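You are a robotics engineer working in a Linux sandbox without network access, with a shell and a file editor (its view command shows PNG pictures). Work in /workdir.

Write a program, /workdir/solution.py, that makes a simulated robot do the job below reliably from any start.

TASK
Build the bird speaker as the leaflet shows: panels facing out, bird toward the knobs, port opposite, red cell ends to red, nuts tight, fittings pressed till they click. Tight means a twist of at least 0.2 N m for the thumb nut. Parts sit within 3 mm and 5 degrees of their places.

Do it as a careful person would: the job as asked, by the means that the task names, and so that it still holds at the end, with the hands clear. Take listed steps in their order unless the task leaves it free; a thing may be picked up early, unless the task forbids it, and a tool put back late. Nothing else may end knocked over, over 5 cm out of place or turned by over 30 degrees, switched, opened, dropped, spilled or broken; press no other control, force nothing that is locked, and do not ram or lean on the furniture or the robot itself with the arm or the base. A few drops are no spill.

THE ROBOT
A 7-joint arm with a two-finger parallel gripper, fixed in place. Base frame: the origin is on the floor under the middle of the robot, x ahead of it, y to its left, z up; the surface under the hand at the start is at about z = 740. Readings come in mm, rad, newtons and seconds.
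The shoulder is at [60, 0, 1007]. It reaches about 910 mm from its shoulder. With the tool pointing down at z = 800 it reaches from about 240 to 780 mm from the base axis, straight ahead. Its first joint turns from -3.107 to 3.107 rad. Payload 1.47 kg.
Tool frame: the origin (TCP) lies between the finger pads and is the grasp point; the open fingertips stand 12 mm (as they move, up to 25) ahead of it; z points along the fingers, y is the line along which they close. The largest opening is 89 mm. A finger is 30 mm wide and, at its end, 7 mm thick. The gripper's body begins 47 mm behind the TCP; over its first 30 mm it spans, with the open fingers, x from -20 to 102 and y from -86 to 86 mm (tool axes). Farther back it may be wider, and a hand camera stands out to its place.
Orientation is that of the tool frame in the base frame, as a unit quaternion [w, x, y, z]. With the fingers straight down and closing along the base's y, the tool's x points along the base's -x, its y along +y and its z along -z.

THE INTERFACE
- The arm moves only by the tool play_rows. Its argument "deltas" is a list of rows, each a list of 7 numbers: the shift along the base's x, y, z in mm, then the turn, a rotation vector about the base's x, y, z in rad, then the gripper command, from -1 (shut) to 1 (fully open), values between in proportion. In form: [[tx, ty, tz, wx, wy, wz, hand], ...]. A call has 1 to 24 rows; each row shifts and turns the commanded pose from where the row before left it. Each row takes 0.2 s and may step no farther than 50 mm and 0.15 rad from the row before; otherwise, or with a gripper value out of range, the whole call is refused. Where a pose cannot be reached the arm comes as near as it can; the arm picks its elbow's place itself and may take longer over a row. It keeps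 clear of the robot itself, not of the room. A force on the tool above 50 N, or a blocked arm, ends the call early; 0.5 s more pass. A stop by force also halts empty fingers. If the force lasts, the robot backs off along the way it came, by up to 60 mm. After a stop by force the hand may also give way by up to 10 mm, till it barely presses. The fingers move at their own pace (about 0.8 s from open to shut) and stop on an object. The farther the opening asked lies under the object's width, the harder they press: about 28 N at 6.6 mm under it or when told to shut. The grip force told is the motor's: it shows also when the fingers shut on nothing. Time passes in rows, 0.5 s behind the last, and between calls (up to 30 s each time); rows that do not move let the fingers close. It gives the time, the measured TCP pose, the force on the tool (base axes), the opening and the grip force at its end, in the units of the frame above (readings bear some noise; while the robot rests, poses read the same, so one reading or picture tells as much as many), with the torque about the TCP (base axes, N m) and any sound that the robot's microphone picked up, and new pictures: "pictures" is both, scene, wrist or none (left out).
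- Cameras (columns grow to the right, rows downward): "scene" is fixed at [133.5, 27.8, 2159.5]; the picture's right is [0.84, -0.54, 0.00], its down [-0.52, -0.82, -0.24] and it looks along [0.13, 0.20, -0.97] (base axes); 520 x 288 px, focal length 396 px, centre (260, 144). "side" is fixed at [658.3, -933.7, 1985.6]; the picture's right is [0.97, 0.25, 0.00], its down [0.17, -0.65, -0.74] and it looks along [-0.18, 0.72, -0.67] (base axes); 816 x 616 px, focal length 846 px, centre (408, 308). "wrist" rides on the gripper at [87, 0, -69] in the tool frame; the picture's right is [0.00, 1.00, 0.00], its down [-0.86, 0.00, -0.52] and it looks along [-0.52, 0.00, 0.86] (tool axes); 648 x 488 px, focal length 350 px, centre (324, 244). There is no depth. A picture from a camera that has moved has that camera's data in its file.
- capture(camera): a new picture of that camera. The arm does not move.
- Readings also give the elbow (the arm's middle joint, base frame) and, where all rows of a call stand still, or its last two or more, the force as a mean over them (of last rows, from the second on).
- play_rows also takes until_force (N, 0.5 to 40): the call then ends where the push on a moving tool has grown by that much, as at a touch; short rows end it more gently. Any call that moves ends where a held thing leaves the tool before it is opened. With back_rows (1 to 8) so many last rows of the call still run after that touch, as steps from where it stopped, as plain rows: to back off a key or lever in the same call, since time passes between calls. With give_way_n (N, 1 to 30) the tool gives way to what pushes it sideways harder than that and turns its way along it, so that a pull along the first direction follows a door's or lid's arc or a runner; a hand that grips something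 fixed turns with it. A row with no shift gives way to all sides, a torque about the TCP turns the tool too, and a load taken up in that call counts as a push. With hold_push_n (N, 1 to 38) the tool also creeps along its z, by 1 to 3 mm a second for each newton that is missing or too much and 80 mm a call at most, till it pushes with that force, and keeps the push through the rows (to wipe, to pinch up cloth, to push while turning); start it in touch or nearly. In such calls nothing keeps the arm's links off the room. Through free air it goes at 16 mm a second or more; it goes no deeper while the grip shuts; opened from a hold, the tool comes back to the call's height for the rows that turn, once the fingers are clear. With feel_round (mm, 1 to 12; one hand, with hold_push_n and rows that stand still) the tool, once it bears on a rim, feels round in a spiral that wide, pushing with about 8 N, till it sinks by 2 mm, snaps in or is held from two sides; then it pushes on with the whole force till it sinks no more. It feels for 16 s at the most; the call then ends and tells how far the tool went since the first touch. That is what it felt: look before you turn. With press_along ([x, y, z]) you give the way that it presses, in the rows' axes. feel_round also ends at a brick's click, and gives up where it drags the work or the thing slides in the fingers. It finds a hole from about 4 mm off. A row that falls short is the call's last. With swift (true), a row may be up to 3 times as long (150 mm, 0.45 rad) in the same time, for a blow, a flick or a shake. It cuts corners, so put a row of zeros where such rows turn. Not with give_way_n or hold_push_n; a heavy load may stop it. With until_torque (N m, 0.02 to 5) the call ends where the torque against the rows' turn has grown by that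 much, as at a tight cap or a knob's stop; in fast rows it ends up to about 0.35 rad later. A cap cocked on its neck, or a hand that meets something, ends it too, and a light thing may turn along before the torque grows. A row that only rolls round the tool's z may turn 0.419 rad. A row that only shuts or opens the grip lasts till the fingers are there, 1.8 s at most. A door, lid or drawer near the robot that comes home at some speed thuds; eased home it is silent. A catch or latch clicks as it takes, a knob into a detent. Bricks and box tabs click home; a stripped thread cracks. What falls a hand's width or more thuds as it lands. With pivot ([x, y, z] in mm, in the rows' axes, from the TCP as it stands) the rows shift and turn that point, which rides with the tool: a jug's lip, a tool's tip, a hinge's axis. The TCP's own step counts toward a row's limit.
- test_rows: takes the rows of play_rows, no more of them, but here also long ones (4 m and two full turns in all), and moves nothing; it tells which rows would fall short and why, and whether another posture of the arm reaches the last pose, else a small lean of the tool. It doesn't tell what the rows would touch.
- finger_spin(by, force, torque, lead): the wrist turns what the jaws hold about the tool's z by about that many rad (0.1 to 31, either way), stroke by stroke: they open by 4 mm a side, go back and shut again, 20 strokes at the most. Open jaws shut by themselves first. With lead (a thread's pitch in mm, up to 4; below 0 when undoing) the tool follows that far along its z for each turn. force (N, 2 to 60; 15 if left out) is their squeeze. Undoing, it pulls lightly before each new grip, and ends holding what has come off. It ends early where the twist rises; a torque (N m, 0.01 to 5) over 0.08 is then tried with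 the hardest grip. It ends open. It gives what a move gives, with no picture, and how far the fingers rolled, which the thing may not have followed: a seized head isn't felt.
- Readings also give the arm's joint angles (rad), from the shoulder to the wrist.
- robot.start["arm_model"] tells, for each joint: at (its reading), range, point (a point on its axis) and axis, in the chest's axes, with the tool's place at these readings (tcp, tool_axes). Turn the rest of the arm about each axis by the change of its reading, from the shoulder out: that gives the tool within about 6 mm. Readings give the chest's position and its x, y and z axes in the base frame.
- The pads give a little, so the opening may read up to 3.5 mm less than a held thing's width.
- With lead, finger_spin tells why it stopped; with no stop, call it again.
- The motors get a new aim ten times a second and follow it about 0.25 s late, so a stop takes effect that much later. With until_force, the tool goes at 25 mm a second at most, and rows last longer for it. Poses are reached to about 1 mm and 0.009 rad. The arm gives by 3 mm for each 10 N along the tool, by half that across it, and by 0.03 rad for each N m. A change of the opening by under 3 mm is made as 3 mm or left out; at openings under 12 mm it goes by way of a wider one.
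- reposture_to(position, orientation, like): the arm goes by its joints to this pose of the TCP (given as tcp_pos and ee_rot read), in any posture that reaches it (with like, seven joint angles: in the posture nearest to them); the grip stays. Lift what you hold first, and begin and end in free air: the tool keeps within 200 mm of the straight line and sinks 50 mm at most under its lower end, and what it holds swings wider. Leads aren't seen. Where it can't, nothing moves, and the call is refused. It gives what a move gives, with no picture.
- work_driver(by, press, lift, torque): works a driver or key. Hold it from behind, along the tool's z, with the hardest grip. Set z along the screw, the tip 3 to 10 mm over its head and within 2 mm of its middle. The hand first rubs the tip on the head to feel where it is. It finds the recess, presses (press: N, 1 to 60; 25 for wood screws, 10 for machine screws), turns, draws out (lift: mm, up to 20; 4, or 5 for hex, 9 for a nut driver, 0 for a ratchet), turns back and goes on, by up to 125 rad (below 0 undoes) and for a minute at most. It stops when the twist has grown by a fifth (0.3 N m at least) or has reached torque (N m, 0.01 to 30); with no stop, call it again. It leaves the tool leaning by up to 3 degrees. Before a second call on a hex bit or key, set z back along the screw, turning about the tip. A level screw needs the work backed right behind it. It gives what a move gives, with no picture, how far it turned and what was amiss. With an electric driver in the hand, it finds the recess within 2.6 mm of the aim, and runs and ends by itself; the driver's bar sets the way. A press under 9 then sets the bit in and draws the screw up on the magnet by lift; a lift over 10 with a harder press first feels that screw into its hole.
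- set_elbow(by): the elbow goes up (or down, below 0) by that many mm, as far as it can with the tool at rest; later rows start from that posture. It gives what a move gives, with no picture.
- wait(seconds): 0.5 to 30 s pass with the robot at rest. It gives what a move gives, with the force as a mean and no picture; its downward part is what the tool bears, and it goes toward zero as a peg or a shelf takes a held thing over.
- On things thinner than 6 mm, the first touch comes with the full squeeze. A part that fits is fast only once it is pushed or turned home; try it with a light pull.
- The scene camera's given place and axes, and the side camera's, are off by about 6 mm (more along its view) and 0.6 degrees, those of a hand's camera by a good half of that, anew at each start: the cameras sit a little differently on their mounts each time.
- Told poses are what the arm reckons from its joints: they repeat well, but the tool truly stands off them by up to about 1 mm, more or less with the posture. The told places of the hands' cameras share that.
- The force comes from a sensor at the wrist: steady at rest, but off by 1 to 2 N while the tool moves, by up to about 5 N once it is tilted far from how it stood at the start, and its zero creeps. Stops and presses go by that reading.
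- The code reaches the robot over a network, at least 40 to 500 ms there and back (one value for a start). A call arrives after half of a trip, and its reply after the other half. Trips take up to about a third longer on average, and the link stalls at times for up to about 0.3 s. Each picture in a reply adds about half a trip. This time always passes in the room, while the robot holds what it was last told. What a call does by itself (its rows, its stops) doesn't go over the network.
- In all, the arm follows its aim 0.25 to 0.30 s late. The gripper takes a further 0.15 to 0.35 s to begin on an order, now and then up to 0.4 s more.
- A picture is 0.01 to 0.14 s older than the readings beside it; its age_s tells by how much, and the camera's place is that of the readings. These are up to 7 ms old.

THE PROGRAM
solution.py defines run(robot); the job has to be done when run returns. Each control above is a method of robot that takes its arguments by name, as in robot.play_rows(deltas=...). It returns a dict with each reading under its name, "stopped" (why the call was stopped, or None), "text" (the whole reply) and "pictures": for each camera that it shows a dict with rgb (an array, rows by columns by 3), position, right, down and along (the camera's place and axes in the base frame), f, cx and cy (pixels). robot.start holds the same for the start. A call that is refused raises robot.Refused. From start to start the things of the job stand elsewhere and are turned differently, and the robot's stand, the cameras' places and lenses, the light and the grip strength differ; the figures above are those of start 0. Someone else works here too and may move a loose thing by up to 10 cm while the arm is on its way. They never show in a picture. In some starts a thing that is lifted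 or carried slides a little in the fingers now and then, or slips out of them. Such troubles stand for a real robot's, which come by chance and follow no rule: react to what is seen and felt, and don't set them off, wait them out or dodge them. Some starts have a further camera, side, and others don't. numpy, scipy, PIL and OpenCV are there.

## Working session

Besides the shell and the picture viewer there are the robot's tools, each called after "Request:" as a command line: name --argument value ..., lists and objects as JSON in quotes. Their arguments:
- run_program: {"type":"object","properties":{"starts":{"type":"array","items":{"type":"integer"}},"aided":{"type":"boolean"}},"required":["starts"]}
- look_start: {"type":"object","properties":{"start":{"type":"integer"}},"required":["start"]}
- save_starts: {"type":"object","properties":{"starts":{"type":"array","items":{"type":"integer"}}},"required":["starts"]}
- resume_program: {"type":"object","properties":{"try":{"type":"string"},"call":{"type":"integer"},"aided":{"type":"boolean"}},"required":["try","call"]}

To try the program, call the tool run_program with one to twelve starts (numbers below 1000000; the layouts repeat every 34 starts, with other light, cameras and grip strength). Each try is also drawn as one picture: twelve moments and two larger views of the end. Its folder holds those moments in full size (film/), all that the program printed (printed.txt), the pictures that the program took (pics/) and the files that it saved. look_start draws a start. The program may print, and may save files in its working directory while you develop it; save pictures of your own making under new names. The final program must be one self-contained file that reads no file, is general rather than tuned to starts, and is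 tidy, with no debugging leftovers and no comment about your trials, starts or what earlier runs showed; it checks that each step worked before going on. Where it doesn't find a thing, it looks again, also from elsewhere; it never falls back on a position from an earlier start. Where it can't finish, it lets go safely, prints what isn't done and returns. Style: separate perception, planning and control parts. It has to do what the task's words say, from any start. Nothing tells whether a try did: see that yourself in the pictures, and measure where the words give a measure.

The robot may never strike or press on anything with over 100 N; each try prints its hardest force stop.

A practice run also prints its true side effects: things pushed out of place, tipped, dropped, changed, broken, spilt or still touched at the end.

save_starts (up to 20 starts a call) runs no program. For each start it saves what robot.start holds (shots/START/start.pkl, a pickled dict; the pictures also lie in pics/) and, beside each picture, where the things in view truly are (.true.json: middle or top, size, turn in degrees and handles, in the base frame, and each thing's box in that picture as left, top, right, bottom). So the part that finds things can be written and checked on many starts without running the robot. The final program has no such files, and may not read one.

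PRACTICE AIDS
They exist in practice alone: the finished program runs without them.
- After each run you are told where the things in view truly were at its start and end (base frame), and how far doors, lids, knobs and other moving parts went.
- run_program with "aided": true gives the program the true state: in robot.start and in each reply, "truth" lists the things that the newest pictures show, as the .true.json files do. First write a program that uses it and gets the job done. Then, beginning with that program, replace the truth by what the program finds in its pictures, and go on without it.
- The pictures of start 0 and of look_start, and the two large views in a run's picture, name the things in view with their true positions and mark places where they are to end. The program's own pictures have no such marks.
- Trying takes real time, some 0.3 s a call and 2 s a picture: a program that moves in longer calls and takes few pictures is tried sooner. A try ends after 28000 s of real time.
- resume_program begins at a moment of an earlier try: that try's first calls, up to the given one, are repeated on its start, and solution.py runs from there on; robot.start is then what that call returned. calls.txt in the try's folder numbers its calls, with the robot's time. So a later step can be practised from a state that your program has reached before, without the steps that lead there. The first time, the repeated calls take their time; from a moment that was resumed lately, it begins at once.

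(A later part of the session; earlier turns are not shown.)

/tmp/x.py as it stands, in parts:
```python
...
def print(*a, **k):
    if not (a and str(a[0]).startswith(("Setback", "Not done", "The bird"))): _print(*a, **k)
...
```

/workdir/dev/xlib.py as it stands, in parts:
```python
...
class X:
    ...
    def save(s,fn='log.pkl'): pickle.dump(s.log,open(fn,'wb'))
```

Request:
run_program --starts '[20,21,22,23,24,25,26,27,28,29,30,31]'

```text
start 20: the program ran to its end; ended at 2403 s after 625 calls; force stops 0; side effects: none; picture: runs/052_start20/film.png
truly, at the start (base frame, mm): speaker plinth middle [191.0, 446.0, 809.0], turned -12.0 degrees; corner post middle [-117.0, 684.0, 796.0], turned -52.0 degrees; corner post middle [41.0, 729.0, 796.0], turned 74.0 degrees; corner post middle [-43.0, 590.0, 796.0], turned 38.0 degrees; corner post middle [-5.0, 543.0, 796.0], turned -52.0 degrees; bird panel middle [-20.0, 723.0, 793.0], turned -52.0 degrees; port panel middle [58.0, 632.0, 793.0], turned -52.0 degrees; rosette panel middle [50.0, 778.0, 793.0], turned -52.0 degrees; rosette panel middle [125.0, 684.0, 793.0], turned -52.0 degrees; top board middle [443.0, 314.0, 761.0], turned -47.0 degrees; small loudspeaker middle [548.0, 255.0, 764.0], turned -47.0 degrees; brass grille middle [495.0, 203.0, 752.0], turned -47.0 degrees; amplifier card middle [331.0, 270.0, 771.0], turned -47.0 degrees; battery cell middle [398.0, 219.0, 755.0], turned -47.0 degrees; wooden knob middle [449.0, 153.0, 754.0], turned -47.0 degrees; battery cell middle [373.0, 196.0, 755.0], turned -47.0 degrees
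truly, at the end (base frame, mm): speaker plinth middle [190.0, 446.0, 809.0], turned -12.0 degrees; corner post middle [261.0, 512.0, 809.0], turned 167.0 degrees; corner post middle [152.0, 536.0, 809.0], turned -102.0 degrees; corner post middle [129.0, 425.0, 809.0], turned -12.0 degrees; corner post middle [238.0, 402.0, 809.0], turned 78.0 degrees; bird panel middle [183.0, 411.0, 811.0], turned -12.0 degrees; port panel middle [207.0, 526.0, 811.0], turned 168.0 degrees; rosette panel middle [138.0, 480.0, 811.0], turned -102.0 degrees; rosette panel middle [252.0, 457.0, 811.0], turned 78.0 degrees; top board middle [195.0, 469.0, 864.0], turned -12.0 degrees; small loudspeaker middle [195.0, 469.0, 859.0], turned -1.0 degrees; brass grille middle [195.0, 469.0, 876.0], turned -75.0 degrees; amplifier card middle [187.0, 433.0, 790.0], turned -12.0 degrees; battery cell middle [201.0, 498.0, 776.0], turned -12.0 degrees; wooden knob middle [214.0, 363.0, 775.0], turned -105.0 degrees; battery cell middle [195.0, 468.0, 776.0], turned -12.0 degrees
Setback: the arm was stopped: stopped in row 5: the held thing left the tool; the commanded pose is now the measured one.
Setback: the arm was stopped: stopped in row 4: the held thing left the tool; the commanded pose is now the measured one.
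The bird speaker is built.

start 21: the program ran to its end; ended at 1984 s after 613 calls; force stops 0; side effects: none; picture: runs/052_start21/film.png
truly, at the start (base frame, mm): speaker plinth middle [270.0, 435.0, 809.0], turned 71.0 degrees; corner post middle [-61.0, 657.0, 796.0], turned -44.0 degrees; corner post middle [0.0, 673.0, 796.0], turned 78.0 degrees; corner post middle [61.0, 612.0, 796.0], turned 104.0 degrees; corner post middle [69.0, 533.0, 796.0], turned -44.0 degrees; bird panel middle [29.0, 708.0, 793.0], turned -44.0 degrees; port panel middle [120.0, 629.0, 793.0], turned -44.0 degrees; rosette panel middle [91.0, 773.0, 793.0], turned -44.0 degrees; rosette panel middle [178.0, 691.0, 793.0], turned -44.0 degrees; top board middle [525.0, 296.0, 761.0], turned -47.0 degrees; small loudspeaker middle [631.0, 238.0, 764.0], turned -47.0 degrees; brass grille middle [578.0, 186.0, 752.0], turned -47.0 degrees; amplifier card middle [413.0, 250.0, 771.0], turned -47.0 degrees; battery cell middle [481.0, 200.0, 755.0], turned -47.0 degrees; wooden knob middle [533.0, 134.0, 754.0], turned -47.0 degrees; battery cell middle [457.0, 177.0, 755.0], turned -47.0 degrees
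truly, at the end (base frame, mm): speaker plinth middle [270.0, 435.0, 809.0], turned 71.0 degrees; corner post middle [214.0, 514.0, 809.0], turned -109.0 degrees; corner post middle [177.0, 409.0, 809.0], turned -19.0 degrees; corner post middle [282.0, 372.0, 809.0], turned 71.0 degrees; corner post middle [319.0, 477.0, 809.0], turned 160.0 degrees; bird panel middle [304.0, 423.0, 811.0], turned 71.0 degrees; port panel middle [194.0, 462.0, 811.0], turned -109.0 degrees; rosette panel middle [229.0, 388.0, 811.0], turned -19.0 degrees; rosette panel middle [267.0, 498.0, 811.0], turned 161.0 degrees; top board middle [248.0, 443.0, 864.0], turned -19.0 degrees; small loudspeaker middle [248.0, 443.0, 859.0], turned 8.0 degrees; brass grille middle [248.0, 443.0, 876.0], turned 69.0 degrees; amplifier card middle [283.0, 431.0, 790.0], turned 70.0 degrees; battery cell middle [219.0, 453.0, 776.0], turned 71.0 degrees; wooden knob middle [355.0, 447.0, 775.0], turned -51.0 degrees; battery cell middle [249.0, 442.0, 776.0], turned 70.0 degrees
The bird speaker is built.

start 22: the program ran to its end; ended at 2701 s after 734 calls; force stops 0; side effects: none; picture: runs/052_start22/film.png
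truly, at the start (base frame, mm): speaker plinth middle [350.0, 445.0, 809.0], turned 135.0 degrees; corner post middle [-40.0, 677.0, 796.0], turned -47.0 degrees; corner post middle [1.0, 633.0, 796.0], turned 43.0 degrees; corner post middle [41.0, 655.0, 796.0], turned -152.0 degrees; corner post middle [84.0, 546.0, 796.0], turned -47.0 degrees; bird panel middle [53.0, 724.0, 793.0], turned -47.0 degrees; port panel middle [139.0, 640.0, 793.0], turned -47.0 degrees; rosette panel middle [118.0, 785.0, 793.0], turned -47.0 degrees; rosette panel middle [201.0, 698.0, 793.0], turned -47.0 degrees; top board middle [540.0, 300.0, 761.0], turned -54.0 degrees; small loudspeaker middle [637.0, 229.0, 764.0], turned -54.0 degrees; brass grille middle [578.0, 184.0, 752.0], turned -54.0 degrees; amplifier card middle [423.0, 269.0, 771.0], turned -54.0 degrees; battery cell middle [484.0, 211.0, 755.0], turned -54.0 degrees; wooden knob middle [527.0, 139.0, 754.0], turned -54.0 degrees; battery cell middle [457.0, 191.0, 755.0], turned -54.0 degrees
truly, at the end (base frame, mm): speaker plinth middle [349.0, 446.0, 809.0], turned 135.0 degrees; corner post middle [332.0, 350.0, 809.0], turned 45.0 degrees; corner post middle [253.0, 429.0, 809.0], turned -45.0 degrees; corner post middle [333.0, 509.0, 809.0], turned -135.0 degrees; corner post middle [412.0, 429.0, 809.0], turned 135.0 degrees; bird panel middle [374.0, 471.0, 811.0], turned 135.0 degrees; port panel middle [292.0, 388.0, 811.0], turned -45.0 degrees; rosette panel middle [374.0, 387.0, 811.0], turned 45.0 degrees; rosette panel middle [291.0, 471.0, 811.0], turned -135.0 degrees; top board middle [333.0, 428.0, 864.0], turned -45.0 degrees; small loudspeaker middle [333.0, 428.0, 859.0], turned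 -9.0 degrees; brass grille middle [333.0, 428.0, 876.0], turned 52.0 degrees; amplifier card middle [359.0, 455.0, 790.0], turned 135.0 degrees; battery cell middle [311.0, 408.0, 776.0], turned 135.0 degrees; wooden knob middle [432.0, 471.0, 775.0], turned 72.0 degrees; battery cell middle [333.0, 430.0, 776.0], turned 135.0 degrees
Setback: the thumb nut is not where it was seen.
The bird speaker is built.

start 23: the program ran to its end; ended at 3732 s after 975 calls; force stops 0; side effects: none; picture: runs/052_start23/film.png
truly, at the start (base frame, mm): speaker plinth middle [329.0, 438.0, 809.0], turned 148.0 degrees; corner post middle [-2.0, 614.0, 796.0], turned -36.0 degrees; corner post middle [136.0, 697.0, 796.0], turned -165.0 degrees; corner post middle [95.0, 543.0, 796.0], turned 54.0 degrees; corner post middle [144.0, 508.0, 796.0], turned -36.0 degrees; bird panel middle [82.0, 677.0, 793.0], turned -36.0 degrees; port panel middle [182.0, 610.0, 793.0], turned -36.0 degrees; rosette panel middle [135.0, 749.0, 793.0], turned -36.0 degrees; rosette panel middle [231.0, 678.0, 793.0], turned -36.0 degrees; top board middle [560.0, 267.0, 761.0], turned -52.0 degrees; small loudspeaker middle [659.0, 199.0, 764.0], turned -52.0 degrees; brass grille middle [602.0, 152.0, 752.0], turned -52.0 degrees; amplifier card middle [444.0, 232.0, 771.0], turned -52.0 degrees; battery cell middle [507.0, 176.0, 755.0], turned -52.0 degrees; wooden knob middle [552.0, 106.0, 754.0], turned -52.0 degrees; battery cell middle [480.0, 155.0, 755.0], turned -52.0 degrees
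truly, at the end (base frame, mm): speaker plinth middle [328.0, 438.0, 809.0], turned 148.0 degrees; corner post middle [393.0, 436.0, 809.0], turned 147.0 degrees; corner post middle [333.0, 341.0, 809.0], turned 58.0 degrees; corner post middle [238.0, 400.0, 809.0], turned -32.0 degrees; corner post middle [297.0, 496.0, 809.0], turned -122.0 degrees; bird panel middle [346.0, 469.0, 811.0], turned 148.0 degrees; port panel middle [284.0, 369.0, 811.0], turned -32.0 degrees; rosette panel middle [364.0, 387.0, 811.0], turned 58.0 degrees; rosette panel middle [265.0, 449.0, 811.0], turned -122.0 degrees; top board middle [315.0, 419.0, 864.0], turned -32.0 degrees; small loudspeaker middle [315.0, 419.0, 859.0], turned -9.0 degrees; brass grille middle [315.0, 419.0, 876.0], turned 51.0 degrees; amplifier card middle [335.0, 449.0, 790.0], turned 148.0 degrees; battery cell middle [299.0, 393.0, 776.0], turned 148.0 degrees; wooden knob middle [334.0, 524.0, 775.0], turned 21.0 degrees; battery cell middle [316.0, 419.0, 776.0], turned 148.0 degrees
Setback: the amplifier card does not go in.
Setback: the amplifier card does not go in.
Setback: the fingers missed the amplifier card.
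Setback: the fingers missed the amplifier card.
Setback: the fingers missed the amplifier card.
Setback: the fallen amplifier card cannot be taken up.
Setback: the fingers missed the amplifier card.
Setback: the fingers missed the amplifier card.
The bird speaker is built.

start 24: the program ran to its end; ended at 2236 s after 726 calls; force stops 0; side effects: none; picture: runs/052_start24/film.png
truly, at the start (base frame, mm): speaker plinth middle [480.0, 465.0, 809.0], turned -29.0 degrees; corner post middle [103.0, 681.0, 796.0], turned -48.0 degrees; corner post middle [246.0, 616.0, 796.0], turned -38.0 degrees; corner post middle [183.0, 591.0, 796.0], turned 42.0 degrees; corner post middle [223.0, 546.0, 796.0], turned -48.0 degrees; bird panel middle [198.0, 725.0, 793.0], turned -48.0 degrees; port panel middle [281.0, 638.0, 793.0], turned -48.0 degrees; rosette panel middle [265.0, 784.0, 793.0], turned -48.0 degrees; rosette panel middle [344.0, 694.0, 793.0], turned -48.0 degrees; top board middle [668.0, 292.0, 761.0], turned -42.0 degrees; small loudspeaker middle [778.0, 243.0, 764.0], turned -42.0 degrees; brass grille middle [731.0, 187.0, 752.0], turned -42.0 degrees; amplifier card middle [561.0, 237.0, 771.0], turned -42.0 degrees; battery cell middle [633.0, 193.0, 755.0], turned -42.0 degrees; wooden knob middle [690.0, 132.0, 754.0], turned -42.0 degrees; battery cell middle [610.0, 168.0, 755.0], turned -42.0 degrees
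truly, at the end (base frame, mm): speaker plinth middle [455.0, 439.0, 809.0], turned -28.0 degrees; corner post middle [542.0, 482.0, 809.0], turned 151.0 degrees; corner post middle [391.0, 436.0, 809.0], turned -28.0 degrees; corner post middle [490.0, 384.0, 809.0], turned 62.0 degrees; corner post middle [444.0, 535.0, 809.0], turned -118.0 degrees; bird panel middle [439.0, 407.0, 811.0], turned -28.0 degrees; port panel middle [494.0, 511.0, 811.0], turned 152.0 degrees; rosette panel middle [415.0, 487.0, 811.0], turned -118.0 degrees; rosette panel middle [518.0, 432.0, 811.0], turned 62.0 degrees; top board middle [466.0, 460.0, 864.0], turned -28.0 degrees; small loudspeaker middle [467.0, 460.0, 859.0], turned -10.0 degrees; brass grille middle [466.0, 460.0, 876.0], turned 5.0 degrees; amplifier card middle [449.0, 426.0, 790.0], turned -29.0 degrees; battery cell middle [481.0, 486.0, 776.0], turned -28.0 degrees; wooden knob middle [454.0, 352.0, 775.0], turned 139.0 degrees; battery cell middle [466.0, 458.0, 776.0], turned -28.0 degrees
Setback: the post is not where it was seen.
Setback: the knob is not where it was seen.
The bird speaker is built.

start 25: the program ran to its end; ended at 2256 s after 740 calls; force stops 0; side effects: none; picture: runs/052_start25/film.png
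truly, at the start (base frame, mm): speaker plinth middle [439.0, 456.0, 809.0], turned -43.0 degrees; corner post middle [23.0, 679.0, 796.0], turned -47.0 degrees; corner post middle [205.0, 708.0, 796.0], turned 165.0 degrees; corner post middle [104.0, 638.0, 796.0], turned -19.0 degrees; corner post middle [146.0, 547.0, 796.0], turned -47.0 degrees; bird panel middle [117.0, 725.0, 793.0], turned -47.0 degrees; port panel middle [203.0, 641.0, 793.0], turned -47.0 degrees; rosette panel middle [182.0, 786.0, 793.0], turned -47.0 degrees; rosette panel middle [264.0, 699.0, 793.0], turned -47.0 degrees; top board middle [606.0, 291.0, 761.0], turned -49.0 degrees; small loudspeaker middle [710.0, 229.0, 764.0], turned -49.0 degrees; brass grille middle [655.0, 179.0, 752.0], turned -49.0 degrees; amplifier card middle [493.0, 249.0, 771.0], turned -49.0 degrees; battery cell middle [559.0, 197.0, 755.0], turned -49.0 degrees; wooden knob middle [608.0, 129.0, 754.0], turned -49.0 degrees; battery cell middle [534.0, 174.0, 755.0], turned -49.0 degrees
truly, at the end (base frame, mm): speaker plinth middle [427.0, 443.0, 809.0], turned -43.0 degrees; corner post middle [522.0, 464.0, 809.0], turned 136.0 degrees; corner post middle [439.0, 540.0, 809.0], turned -133.0 degrees; corner post middle [364.0, 457.0, 809.0], turned -42.0 degrees; corner post middle [447.0, 382.0, 809.0], turned 47.0 degrees; bird panel middle [403.0, 417.0, 811.0], turned -42.0 degrees; port panel middle [482.0, 504.0, 811.0], turned 138.0 degrees; rosette panel middle [400.0, 501.0, 811.0], turned -132.0 degrees; rosette panel middle [486.0, 422.0, 811.0], turned 48.0 degrees; top board middle [443.0, 461.0, 864.0], turned -43.0 degrees; small loudspeaker middle [443.0, 461.0, 859.0],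 turned -16.0 degrees; brass grille middle [443.0, 461.0, 876.0], turned 44.0 degrees; amplifier card middle [418.0, 434.0, 790.0], turned -43.0 degrees; battery cell middle [463.0, 483.0, 776.0], turned -43.0 degrees; wooden knob middle [405.0, 360.0, 775.0], turned -111.0 degrees; battery cell middle [442.0, 460.0, 776.0], turned -43.0 degrees
Setback: the knob is not fast.
Setback: the knob is not fast.
The bird speaker is built.

start 26: the program ran to its end; ended at 2290 s after 607 calls; force stops 0; side effects: none; picture: runs/052_start26/film.png
truly, at the start (base frame, mm): speaker plinth middle [464.0, 411.0, 809.0], turned -148.0 degrees; corner post middle [136.0, 624.0, 796.0], turned -45.0 degrees; corner post middle [237.0, 602.0, 796.0], turned 0.0 degrees; corner post middle [305.0, 668.0, 796.0], turned 161.0 degrees; corner post middle [264.0, 497.0, 796.0], turned -45.0 degrees; bird panel middle [228.0, 674.0, 793.0], turned -45.0 degrees; port panel middle [317.0, 593.0, 793.0], turned -45.0 degrees; rosette panel middle [292.0, 737.0, 793.0], turned -45.0 degrees; rosette panel middle [377.0, 652.0, 793.0], turned -45.0 degrees; top board middle [693.0, 289.0, 761.0], turned -40.0 degrees; small loudspeaker middle [804.0, 243.0, 764.0], turned -40.0 degrees; brass grille middle [758.0, 185.0, 752.0], turned -40.0 degrees; amplifier card middle [587.0, 231.0, 771.0], turned -40.0 degrees; battery cell middle [660.0, 189.0, 755.0], turned -40.0 degrees; wooden knob middle [718.0, 129.0, 754.0], turned -40.0 degrees; battery cell middle [638.0, 163.0, 755.0], turned -40.0 degrees
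truly, at the end (base frame, mm): speaker plinth middle [463.0, 411.0, 809.0], turned -148.0 degrees; corner post middle [494.0, 468.0, 809.0], turned -148.0 degrees; corner post middle [458.0, 314.0, 809.0], turned 32.0 degrees; corner post middle [553.0, 373.0, 809.0], turned 121.0 degrees; corner post middle [399.0, 409.0, 809.0], turned -58.0 degrees; bird panel middle [445.0, 441.0, 811.0], turned -148.0 degrees; port panel middle [506.0, 342.0, 811.0], turned 32.0 degrees; rosette panel middle [526.0, 422.0, 811.0], turned 122.0 degrees; rosette panel middle [426.0, 360.0, 811.0], turned -58.0 degrees; top board middle [476.0, 391.0, 864.0], turned -58.0 degrees; small loudspeaker middle [476.0, 391.0, 859.0], turned -9.0 degrees; brass grille middle [476.0, 391.0, 876.0], turned 23.0 degrees; amplifier card middle [457.0, 422.0, 790.0], turned -148.0 degrees; battery cell middle [492.0, 365.0, 776.0], turned -148.0 degrees; wooden knob middle [389.0, 454.0, 775.0], turned -53.0 degrees; battery cell middle [475.0, 391.0, 776.0], turned -148.0 degrees
The bird speaker is built.

start 27: the program ran to its end; ended at 2267 s after 651 calls; force stops 0; side effects: none; picture: runs/052_start27/film.png
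truly, at the start (base frame, mm): speaker plinth middle [321.0, 504.0, 809.0], turned -150.0 degrees; corner post middle [-21.0, 711.0, 796.0], turned -47.0 degrees; corner post middle [21.0, 667.0, 796.0], turned 43.0 degrees; corner post middle [42.0, 720.0, 796.0], turned -133.0 degrees; corner post middle [103.0, 580.0, 796.0], turned -47.0 degrees; bird panel middle [73.0, 758.0, 793.0], turned -47.0 degrees; port panel middle [159.0, 674.0, 793.0], turned -47.0 degrees; rosette panel middle [138.0, 819.0, 793.0], turned -47.0 degrees; rosette panel middle [220.0, 732.0, 793.0], turned -47.0 degrees; top board middle [556.0, 360.0, 761.0], turned -54.0 degrees; small loudspeaker middle [653.0, 288.0, 764.0], turned -54.0 degrees; brass grille middle [594.0, 243.0, 752.0], turned -54.0 degrees; amplifier card middle [440.0, 329.0, 771.0], turned -54.0 degrees; battery cell middle [500.0, 270.0, 755.0], turned -55.0 degrees; wooden knob middle [543.0, 199.0, 754.0], turned -54.0 degrees; battery cell middle [473.0, 251.0, 755.0], turned -55.0 degrees
truly, at the end (base frame, mm): speaker plinth middle [321.0, 504.0, 809.0], turned -150.0 degrees; corner post middle [312.0, 408.0, 809.0], turned 30.0 degrees; corner post middle [256.0, 505.0, 809.0], turned -60.0 degrees; corner post middle [410.0, 463.0, 809.0], turned 120.0 degrees; corner post middle [354.0, 560.0, 809.0], turned -150.0 degrees; bird panel middle [303.0, 535.0, 811.0], turned -150.0 degrees; port panel middle [362.0, 434.0, 811.0], turned 30.0 degrees; rosette panel middle [384.0, 513.0, 811.0], turned 120.0 degrees; rosette panel middle [282.0, 455.0, 811.0], turned -60.0 degrees; top board middle [333.0, 484.0, 864.0], turned -60.0 degrees; small loudspeaker middle [333.0, 484.0, 859.0],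 turned -25.0 degrees; brass grille middle [333.0, 484.0, 876.0], turned 54.0 degrees; amplifier card middle [314.0, 516.0, 790.0], turned -150.0 degrees; battery cell middle [348.0, 458.0, 776.0], turned -150.0 degrees; wooden knob middle [318.0, 590.0, 775.0], turned 150.0 degrees; battery cell middle [332.0, 485.0, 776.0], turned -150.0 degrees
The bird speaker is built.

start 28: the program ran to its end; ended at 2088 s after 668 calls; force stops 0; side effects: none; picture: runs/052_start28/film.png
truly, at the start (base frame, mm): speaker plinth middle [286.0, 467.0, 809.0], turned 31.0 degrees; corner post middle [-75.0, 615.0, 796.0], turned -40.0 degrees; corner post middle [54.0, 706.0, 796.0], turned 124.0 degrees; corner post middle [19.0, 607.0, 796.0], turned -46.0 degrees; corner post middle [62.0, 499.0, 796.0], turned -40.0 degrees; bird panel middle [12.0, 672.0, 793.0], turned -40.0 degrees; port panel middle [107.0, 598.0, 793.0], turned -40.0 degrees; rosette panel middle [70.0, 740.0, 793.0], turned -40.0 degrees; rosette panel middle [162.0, 663.0, 793.0], turned -40.0 degrees; top board middle [484.0, 273.0, 761.0], turned -50.0 degrees; small loudspeaker middle [586.0, 208.0, 764.0], turned -50.0 degrees; brass grille middle [531.0, 159.0, 752.0], turned -50.0 degrees; amplifier card middle [370.0, 234.0, 771.0], turned -50.0 degrees; battery cell middle [435.0, 180.0, 755.0], turned -50.0 degrees; wooden knob middle [482.0, 111.0, 754.0], turned -50.0 degrees; battery cell middle [409.0, 158.0, 755.0], turned -50.0 degrees
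truly, at the end (base frame, mm): speaker plinth middle [286.0, 467.0, 809.0], turned 31.0 degrees; corner post middle [350.0, 467.0, 809.0], turned 121.0 degrees; corner post middle [197.0, 507.0, 809.0], turned -59.0 degrees; corner post middle [294.0, 564.0, 809.0], turned -150.0 degrees; corner post middle [254.0, 411.0, 809.0], turned 30.0 degrees; bird panel middle [304.0, 437.0, 811.0], turned 30.0 degrees; port panel middle [245.0, 537.0, 811.0], turned -150.0 degrees; rosette panel middle [224.0, 458.0, 811.0], turned -59.0 degrees; rosette panel middle [325.0, 516.0, 811.0], turned 120.0 degrees; top board middle [274.0, 488.0, 864.0], turned -60.0 degrees; small loudspeaker middle [273.0, 488.0, 859.0], turned -5.0 degrees; brass grille middle [274.0, 488.0, 876.0], turned -94.0 degrees; amplifier card middle [293.0, 455.0, 790.0], turned 30.0 degrees; battery cell middle [258.0, 513.0, 776.0], turned 30.0 degrees; wooden knob middle [359.0, 421.0, 775.0], turned -95.0 degrees; battery cell middle [274.0, 486.0, 776.0], turned 31.0 degrees
Setback: the arm was stopped: stopped in row 5: the held thing left the tool; the commanded pose is now the measured one.
The bird speaker is built.

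start 29: the program ran to its end; ended at 2344 s after 693 calls; force stops 0; side effects: none; picture: runs/052_start29/film.png
truly, at the start (base frame, mm): speaker plinth middle [314.0, 489.0, 809.0], turned -176.0 degrees; corner post middle [-5.0, 695.0, 796.0], turned -45.0 degrees; corner post middle [100.0, 655.0, 796.0], turned 143.0 degrees; corner post middle [50.0, 724.0, 796.0], turned -76.0 degrees; corner post middle [122.0, 568.0, 796.0], turned -45.0 degrees; bird panel middle [87.0, 745.0, 793.0], turned -45.0 degrees; port panel middle [175.0, 663.0, 793.0], turned -45.0 degrees; rosette panel middle [150.0, 808.0, 793.0], turned -45.0 degrees; rosette panel middle [235.0, 723.0, 793.0], turned -45.0 degrees; top board middle [559.0, 359.0, 761.0], turned -41.0 degrees; small loudspeaker middle [669.0, 311.0, 764.0], turned -41.0 degrees; brass grille middle [622.0, 254.0, 752.0], turned -41.0 degrees; amplifier card middle [452.0, 303.0, 771.0], turned -41.0 degrees; battery cell middle [524.0, 260.0, 755.0], turned -42.0 degrees; wooden knob middle [581.0, 199.0, 754.0], turned -41.0 degrees; battery cell middle [501.0, 234.0, 755.0], turned -42.0 degrees
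truly, at the end (base frame, mm): speaker plinth middle [314.0, 489.0, 809.0], turned -176.0 degrees; corner post middle [264.0, 406.0, 809.0], turned 4.0 degrees; corner post middle [368.0, 525.0, 809.0], turned -176.0 degrees; corner post middle [376.0, 414.0, 809.0], turned 94.0 degrees; corner post middle [256.0, 518.0, 809.0], turned -86.0 degrees; bird panel middle [312.0, 525.0, 811.0], turned -176.0 degrees; port panel middle [320.0, 408.0, 811.0], turned 4.0 degrees; rosette panel middle [374.0, 469.0, 811.0], turned 94.0 degrees; rosette panel middle [258.0, 461.0, 811.0], turned -86.0 degrees; top board middle [316.0, 465.0, 864.0], turned 4.0 degrees; small loudspeaker middle [316.0, 466.0, 859.0], turned -7.0 degrees; brass grille middle [316.0, 465.0, 876.0], turned 53.0 degrees; amplifier card middle [314.0, 503.0, 790.0], turned -176.0 degrees; battery cell middle [318.0, 436.0, 776.0], turned -176.0 degrees; wooden knob middle [349.0, 568.0, 775.0], turned 114.0 degrees; battery cell middle [316.0, 466.0, 776.0], turned -176.0 degrees
The bird speaker is built.

start 30: the program ran to its end; ended at 2002 s after 602 calls; force stops 0; side effects: none; picture: runs/052_start30/film.png
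truly, at the start (base frame, mm): speaker plinth middle [348.0, 447.0, 809.0], turned -65.0 degrees; corner post middle [39.0, 667.0, 796.0], turned -41.0 degrees; corner post middle [140.0, 647.0, 796.0], turned -110.0 degrees; corner post middle [130.0, 589.0, 796.0], turned 49.0 degrees; corner post middle [175.0, 550.0, 796.0], turned -41.0 degrees; bird panel middle [127.0, 723.0, 793.0], turned -41.0 degrees; port panel middle [221.0, 649.0, 793.0], turned -41.0 degrees; rosette panel middle [185.0, 791.0, 793.0], turned -41.0 degrees; rosette panel middle [276.0, 713.0, 793.0], turned -41.0 degrees; top board middle [588.0, 291.0, 761.0], turned -37.0 degrees; small loudspeaker middle [701.0, 251.0, 764.0], turned -37.0 degrees; brass grille middle [658.0, 191.0, 752.0], turned -37.0 degrees; amplifier card middle [485.0, 228.0, 771.0], turned -37.0 degrees; battery cell middle [560.0, 190.0, 755.0], turned -37.0 degrees; wooden knob middle [622.0, 133.0, 754.0], turned -37.0 degrees; battery cell middle [540.0, 163.0, 755.0], turned -37.0 degrees
truly, at the end (base frame, mm): speaker plinth middle [348.0, 447.0, 809.0], turned -66.0 degrees; corner post middle [342.0, 382.0, 809.0], turned 25.0 degrees; corner post middle [296.0, 484.0, 809.0], turned -66.0 degrees; corner post middle [444.0, 429.0, 809.0], turned 115.0 degrees; corner post middle [398.0, 531.0, 809.0], turned -156.0 degrees; bird panel middle [316.0, 432.0, 811.0], turned -66.0 degrees; port panel middle [423.0, 481.0, 811.0], turned 114.0 degrees; rosette panel middle [346.0, 510.0, 811.0], turned -156.0 degrees; rosette panel middle [394.0, 403.0, 811.0], turned 24.0 degrees; top board middle [370.0, 457.0, 864.0], turned -66.0 degrees; small loudspeaker middle [370.0, 457.0, 859.0],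 turned 2.0 degrees; brass grille middle [370.0, 457.0, 876.0], turned 48.0 degrees; amplifier card middle [336.0, 441.0, 790.0], turned -66.0 degrees; battery cell middle [397.0, 469.0, 776.0], turned -65.0 degrees; wooden knob middle [295.0, 379.0, 775.0], turned -180.0 degrees; battery cell middle [369.0, 456.0, 776.0], turned -65.0 degrees
The bird speaker is built.

start 31: the program ran to its end; ended at 2143 s after 620 calls; force stops 0; side effects: none; picture: runs/052_start31/film.png
truly, at the start (base frame, mm): speaker plinth middle [372.0, 399.0, 809.0], turned -39.0 degrees; corner post middle [57.0, 612.0, 796.0], turned -39.0 degrees; corner post middle [104.0, 574.0, 796.0], turned 51.0 degrees; corner post middle [166.0, 599.0, 796.0], turned 101.0 degrees; corner post middle [197.0, 499.0, 796.0], turned -39.0 degrees; bird panel middle [143.0, 671.0, 793.0], turned -39.0 degrees; port panel middle [240.0, 600.0, 793.0], turned -39.0 degrees; rosette panel middle [199.0, 741.0, 793.0], turned -39.0 degrees; rosette panel middle [292.0, 666.0, 793.0], turned -39.0 degrees; top board middle [602.0, 298.0, 761.0], turned -51.0 degrees; small loudspeaker middle [702.0, 231.0, 764.0], turned -51.0 degrees; brass grille middle [646.0, 184.0, 752.0], turned -51.0 degrees; amplifier card middle [487.0, 262.0, 771.0], turned -51.0 degrees; battery cell middle [550.0, 206.0, 755.0], turned -52.0 degrees; wooden knob middle [596.0, 137.0, 754.0], turned -51.0 degrees; battery cell middle [524.0, 185.0, 755.0], turned -52.0 degrees
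truly, at the end (base frame, mm): speaker plinth middle [372.0, 399.0, 809.0], turned -39.0 degrees; corner post middle [466.0, 426.0, 809.0], turned 141.0 degrees; corner post middle [395.0, 339.0, 809.0], turned 51.0 degrees; corner post middle [378.0, 497.0, 809.0], turned -129.0 degrees; corner post middle [308.0, 410.0, 809.0], turned -39.0 degrees; bird panel middle [350.0, 372.0, 811.0], turned -39.0 degrees; port panel middle [423.0, 463.0, 811.0], turned 141.0 degrees; rosette panel middle [341.0, 454.0, 811.0], turned -129.0 degrees; rosette panel middle [432.0, 381.0, 811.0], turned 51.0 degrees; top board middle [387.0, 418.0, 864.0], turned -39.0 degrees; small loudspeaker middle [387.0, 418.0, 859.0], turned -15.0 degrees; brass grille middle [387.0, 418.0, 876.0], turned 45.0 degrees; amplifier card middle [363.0, 389.0, 790.0], turned -39.0 degrees; battery cell middle [405.0, 441.0, 776.0], turned -39.0 degrees; wooden knob middle [292.0, 365.0, 775.0], turned -167.0 degrees; battery cell middle [386.0, 417.0, 776.0], turned -39.0 degrees
The bird speaker is built.
```

```bash
cd /workdir; ls runs/052_start20 runs/052_start20/film | tr '\n' ' '; cat > dev/verify.py <<'E'
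# end poses as told after run 052: plinth, posts, bird, port, rosettes, board, speaker, grille, card, cells, knob
import numpy as np
T={
20:"190 446 -12|261 512 167,152 536 -102,129 425 -12,238 402 78|183 411 -12|207 526 168|138 480 -102,252 457 78|195 469 -12|195 469|195 469|187 433 -12|201 498 -12,195 468 -12|214 363",
21:"270 435 71|214 514 -109,177 409 -19,282 372 71,319 477 160|304 423 71|194 462 -109|229 388 -19,267 498 161|248 443 -19|248 443|248 443|283 431 70|219 453 71,249 442 70|355 447",
22:"349 446 135|332 350 45,253 429 -45,333 509 -135,412 429 135|374 471 135|292 388 -45|374 387 45,291 471 -135|333 428 -45|333 428|333 428|359 455 135|311 408 135,333 430 135|432 471",
23:"328 438 148|393 436 147,333 341 58,238 400 -32,297 496 -122|346 469 148|284 369 -32|364 387 58,265 449 -122|315 419 -32|315 419|315 419|335 449 148|299 393 148,316 419 148|334 524",
24:"455 439 -28|542 482 151,391 436 -28,490 384 62,444 535 -118|439 407 -28|494 511 152|415 487 -118,518 432 62|466 460 -28|467 460|466 460|449 426 -29|481 486 -28,466 458 -28|454 352",
25:"427 443 -43|522 464 136,439 540 -133,364 457 -42,447 382 47|403 417 -42|482 504 138|400 501 -132,486 422 48|443 461 -43|443 461|443 461|418 434 -43|463 483 -43,442 460 -43|405 360",
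26:"463 411 -148|494 468 -148,458 314 32,553 373 121,399 409 -58|445 441 -148|506 342 32|526 422 122,426 360 -58|476 391 -58|476 391|476 391|457 422 -148|492 365 -148,475 391 -148|389 454",
27:"321 504 -150|312 408 30,256 505 -60,410 463 120,354 560 -150|303 535 -150|362 434 30|384 513 120,282 455 -60|333 484 -60|333 484|333 484|314 516 -150|348 458 -150,332 485 -150|318 590",
28:"286 467 31|350 467 121,197 507 -59,294 564 -150,254 411 30|304 437 30|245 537 -150|224 458 -59,325 516 120|274 488 -60|273 488|274 488|293 455 30|258 513 30,274 486 31|359 421",
29:"314 489 -176|264 406 4,368 525 -176,376 414 94,256 518 -86|312 525 -176|320 408 4|374 469 94,258 461 -86|316 465 4|316 466|316 465|314 503 -176|318 436 -176,316 466 -176|349 568",
30:"348 447 -66|342 382 25,296 484 -66,444 429 115,398 531 -156|316 432 -66|423 481 114|346 510 -156,394 403 24|370 457 -66|370 457|370 457|336 441 -66|397 469 -65,369 456 -65|295 379",
31:"372 399 -39|466 426 141,395 339 51,378 497 -129,308 410 -39|350 372 -39|423 463 141|341 454 -129,432 381 51|387 418 -39|387 418|387 418|363 389 -39|405 441 -39,386 417 -39|292 365"}
SEATS=[[(-56,-56,0),(56,-56,90),(56,56,180),(-56,56,-90)],[(0,-58.8,0)],[(0,58.8,180)],[(58.8,0,90),(-58.8,0,-90)],[(0,0,a) for a in (0,90,180,-90)],[(0,0)],[(0,0)],[(0,-36.5,0)],[(0,30,0),(0,-1,0)],[(-40,-100),(40,-100)]]
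for k,s in T.items():
    G=[[np.array(p.split(),float) for p in g.split(',')] for g in s.split('|')]; P=G[0][0]; a=np.radians(P[2]); R=np.array([[np.cos(a),np.sin(a)],[-np.sin(a),np.cos(a)]])
    d=t=0
    for g,seats in zip(G[1:],SEATS):
        for p in g:
            q=R@(p[:2]-P[:2])-(0,23.5)
            e=min((round(np.hypot(*(q-s[:2])),2),abs((p[2]-P[2]-s[2]+180)%360-180) if len(s)>2 else 0) for s in seats); d=max(d,e[0]); t=max(t,e[1])
    print(k,'worst',d,'mm',t,'deg')
E
python3 dev/verify.py
python3 - <<'E'
import cv2,numpy as np
im=cv2.imread('/workdir/runs/052_start25/film.png'); print(im.shape)
cv2.imwrite('/workdir/v/n.png',cv2.resize(im,None,fx=1300/im.shape[1],fy=1300/im.shape[1],interpolation=cv2.INTER_AREA))
E
```

```text
runs/052_start20: calls.txt film film.png pics printed.txt solution.py  runs/052_start20/film: 00_0s.png 01_84s.png 02_140s.png 03_222s.png 04_344s.png 05_535s.png 06_737s.png 07_1032s.png 08_1338s.png 09_1693s.png 10_1991s.png 11_2403s.png 20 worst 1.37 mm 1.0 deg
21 worst 1.83 mm 1.0 deg
22 worst 1.51 mm 0 deg
23 worst 1.41 mm 1.0 deg
24 worst 1.53 mm 1.0 deg
25 worst 1.91 mm 1.0 deg
26 worst 1.0 mm 1.0 deg
27 worst 1.28 mm 0 deg
28 worst 1.59 mm 1.0 deg
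29 worst 1.37 mm 0 deg
30 worst 1.11 mm 1.0 deg
31 worst 1.1 mm 0 deg
(1000, 1280, 3)
```

View /workdir/v/n.png

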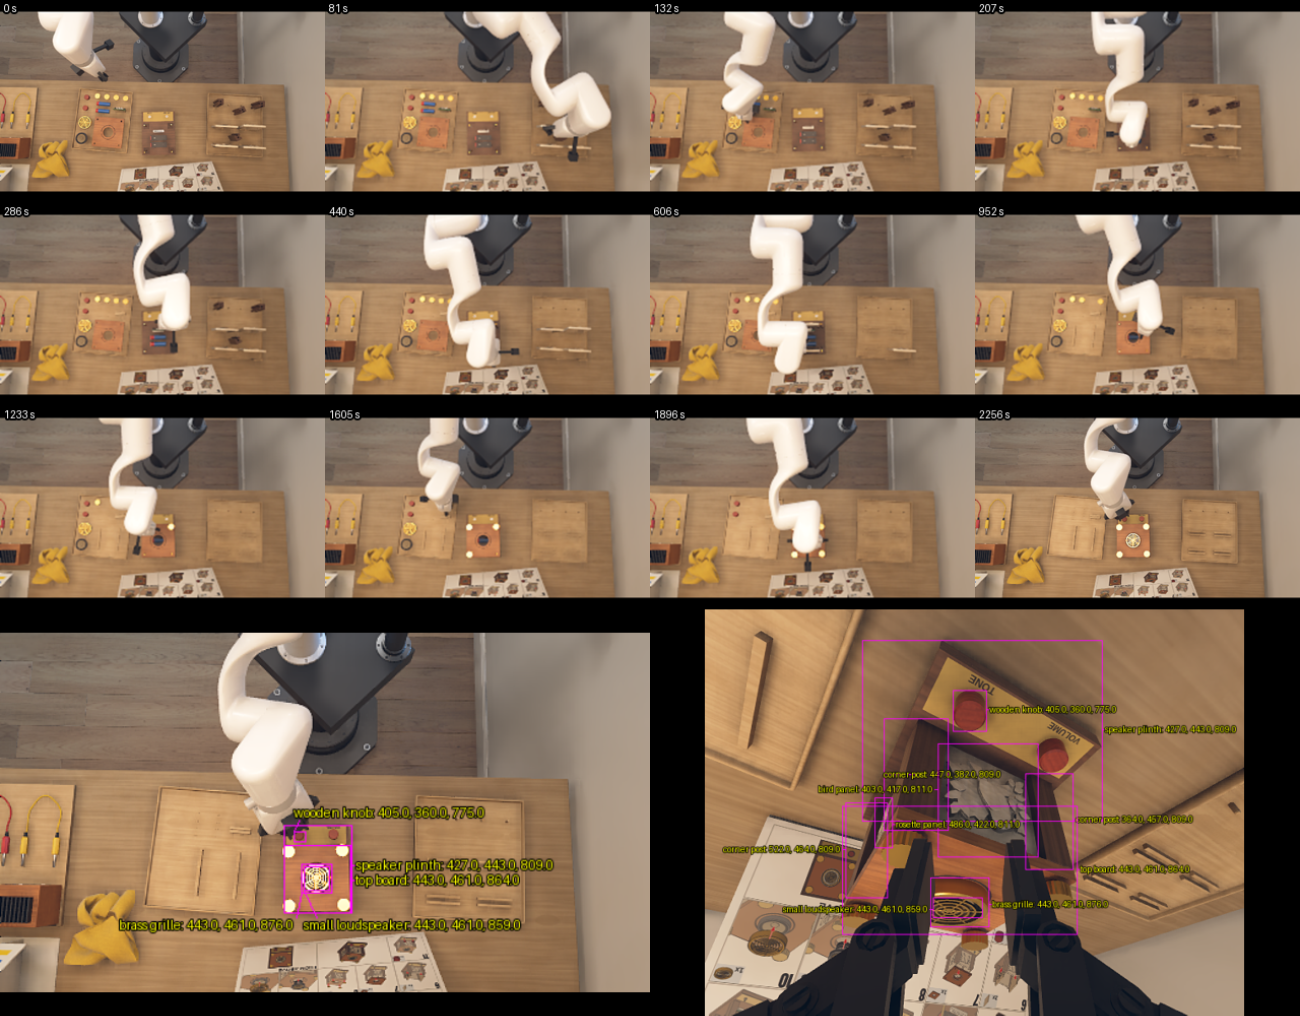

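```bash
cd /workdir; cmp solution.py dev/final_v10.py && echo same; wc solution.py; ls runs | tail -20; ls runs/052_start20 runs/052_start20/film; ls runs/052_start20/pics | wc -l
```

```text
same
  2674  16150 132182 solution.py
051_start70
051_start73
051_start78
051_start83
051_start84
051_start85
051_start86
051_start87
052_start20
052_start21
052_start22
052_start23
052_start24
052_start25
052_start26
052_start27
052_start28
052_start29
052_start30
052_start31
runs/052_start20:
calls.txt
film
film.png
pics
printed.txt
solution.py

runs/052_start20/film:
00_0s.png
01_84s.png
02_140s.png
03_222s.png
04_344s.png
05_535s.png
06_737s.png
07_1032s.png
08_1338s.png
09_1693s.png
10_1991s.png
11_2403s.png
244
```

```bash
cd /workdir; for s in 20 21 22 23 24 25 26 27 28 29 30 31; do echo "== $s"; cat runs/052_start$s/printed.txt | head -30; done
```

```text
== 20
Setback: the arm was stopped: stopped in row 5: the held thing left the tool; the commanded pose is now the measured one.
Setback: the arm was stopped: stopped in row 4: the held thing left the tool; the commanded pose is now the measured one.
The bird speaker is built.
== 21
The bird speaker is built.
== 22
Setback: the thumb nut is not where it was seen.
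The bird speaker is built.
== 23
Setback: the amplifier card does not go in.
Setback: the amplifier card does not go in.
Setback: the fingers missed the amplifier card.
Setback: the fingers missed the amplifier card.
Setback: the fingers missed the amplifier card.
Setback: the fallen amplifier card cannot be taken up.
Setback: the fingers missed the amplifier card.
Setback: the fingers missed the amplifier card.
The bird speaker is built.
== 24
Setback: the post is not where it was seen.
Setback: the knob is not where it was seen.
The bird speaker is built.
== 25
Setback: the knob is not fast.
Setback: the knob is not fast.
The bird speaker is built.
== 26
The bird speaker is built.
== 27
The bird speaker is built.
== 28
Setback: the arm was stopped: stopped in row 5: the held thing left the tool; the commanded pose is now the measured one.
The bird speaker is built.
== 29
The bird speaker is built.
== 30
The bird speaker is built.
== 31
The bird speaker is built.
```

```bash
cd /workdir; python3 -c "
from PIL import Image
im=Image.open('runs/052_start20/film.png'); print(im.size)
im=Image.open('runs/052_start20/film/11_2403s.png'); print(im.size)
"; ls runs/052_start20/pics | tail -8; tail -5 runs/052_start20/calls.txt
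```

```text
(1280, 1000)
(640, 400)
669_wrist.json
669_wrist.png
675_wrist.json
675_wrist.png
676_wrist.json
676_wrist.png
688_wrist.json
688_wrist.png
621 2394.4 s play_rows
622 2395.7 s play_rows
623 2397.5 s play_rows
624 2399.2 s play_rows
625 2402.8 s play_rows
```

View /workdir/runs/052_start23/film.png

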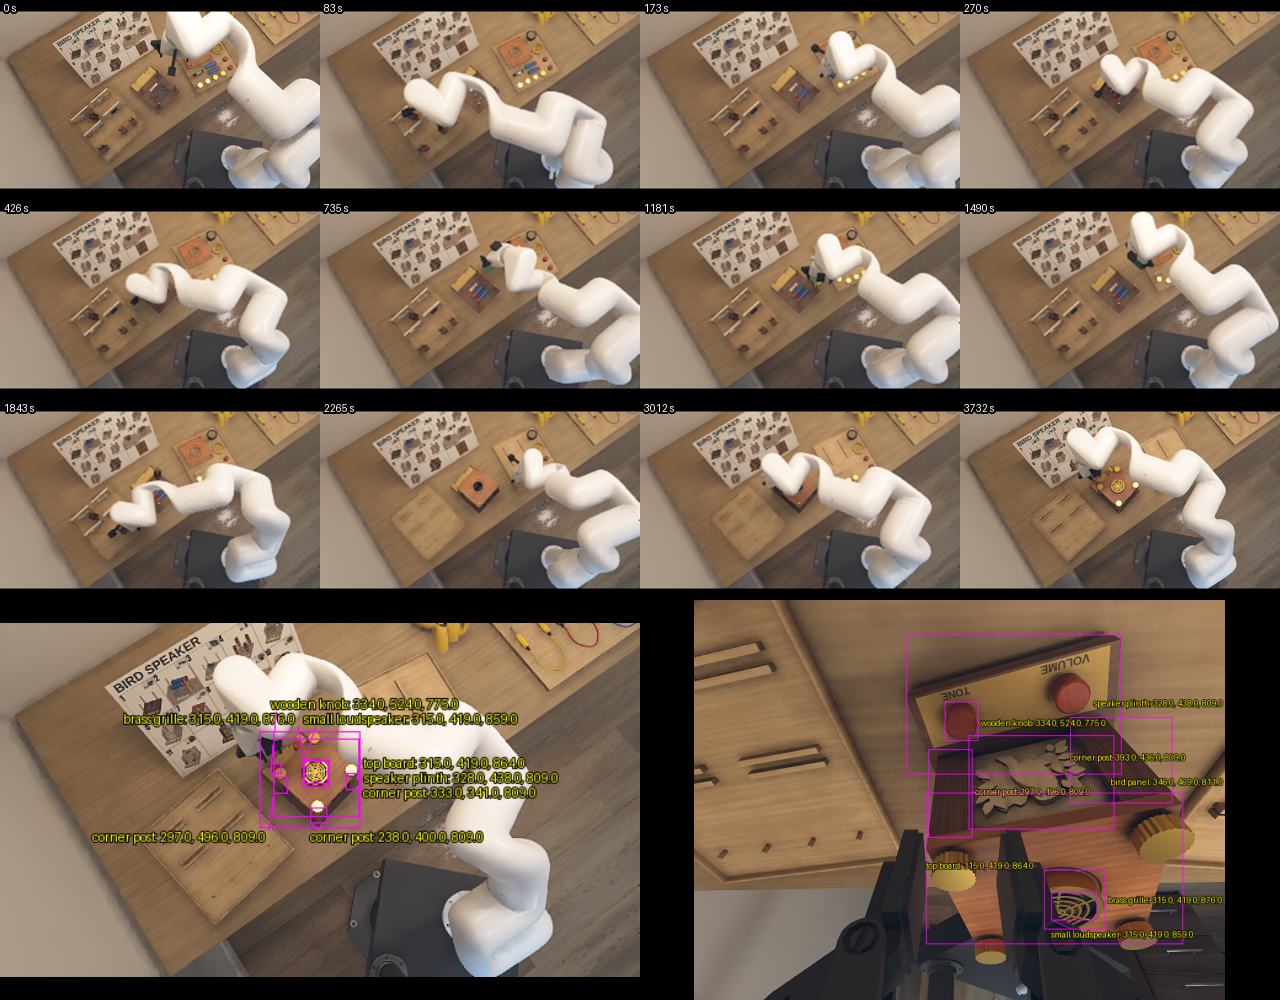

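```bash
cd /workdir; python3 - <<'E'
from PIL import Image, ImageDraw
S=[20,21,22,24,26,27,28,29,30,31]
for k,grp in enumerate([S[:4],S[4:7],S[7:]]):
    M=Image.new('RGB',(1280,400*len(grp)))
    for i,s in enumerate(grp):
        im=Image.open(f'runs/052_start{s}/film.png').convert('RGB').crop((0,600,1280,1000))
        ImageDraw.Draw(im).text((4,4),f'start {s}',fill=(255,255,0))
        M.paste(im,(0,400*i))
    M.save(f'v/end{k}.png')
E
```

```text
(no output)
```

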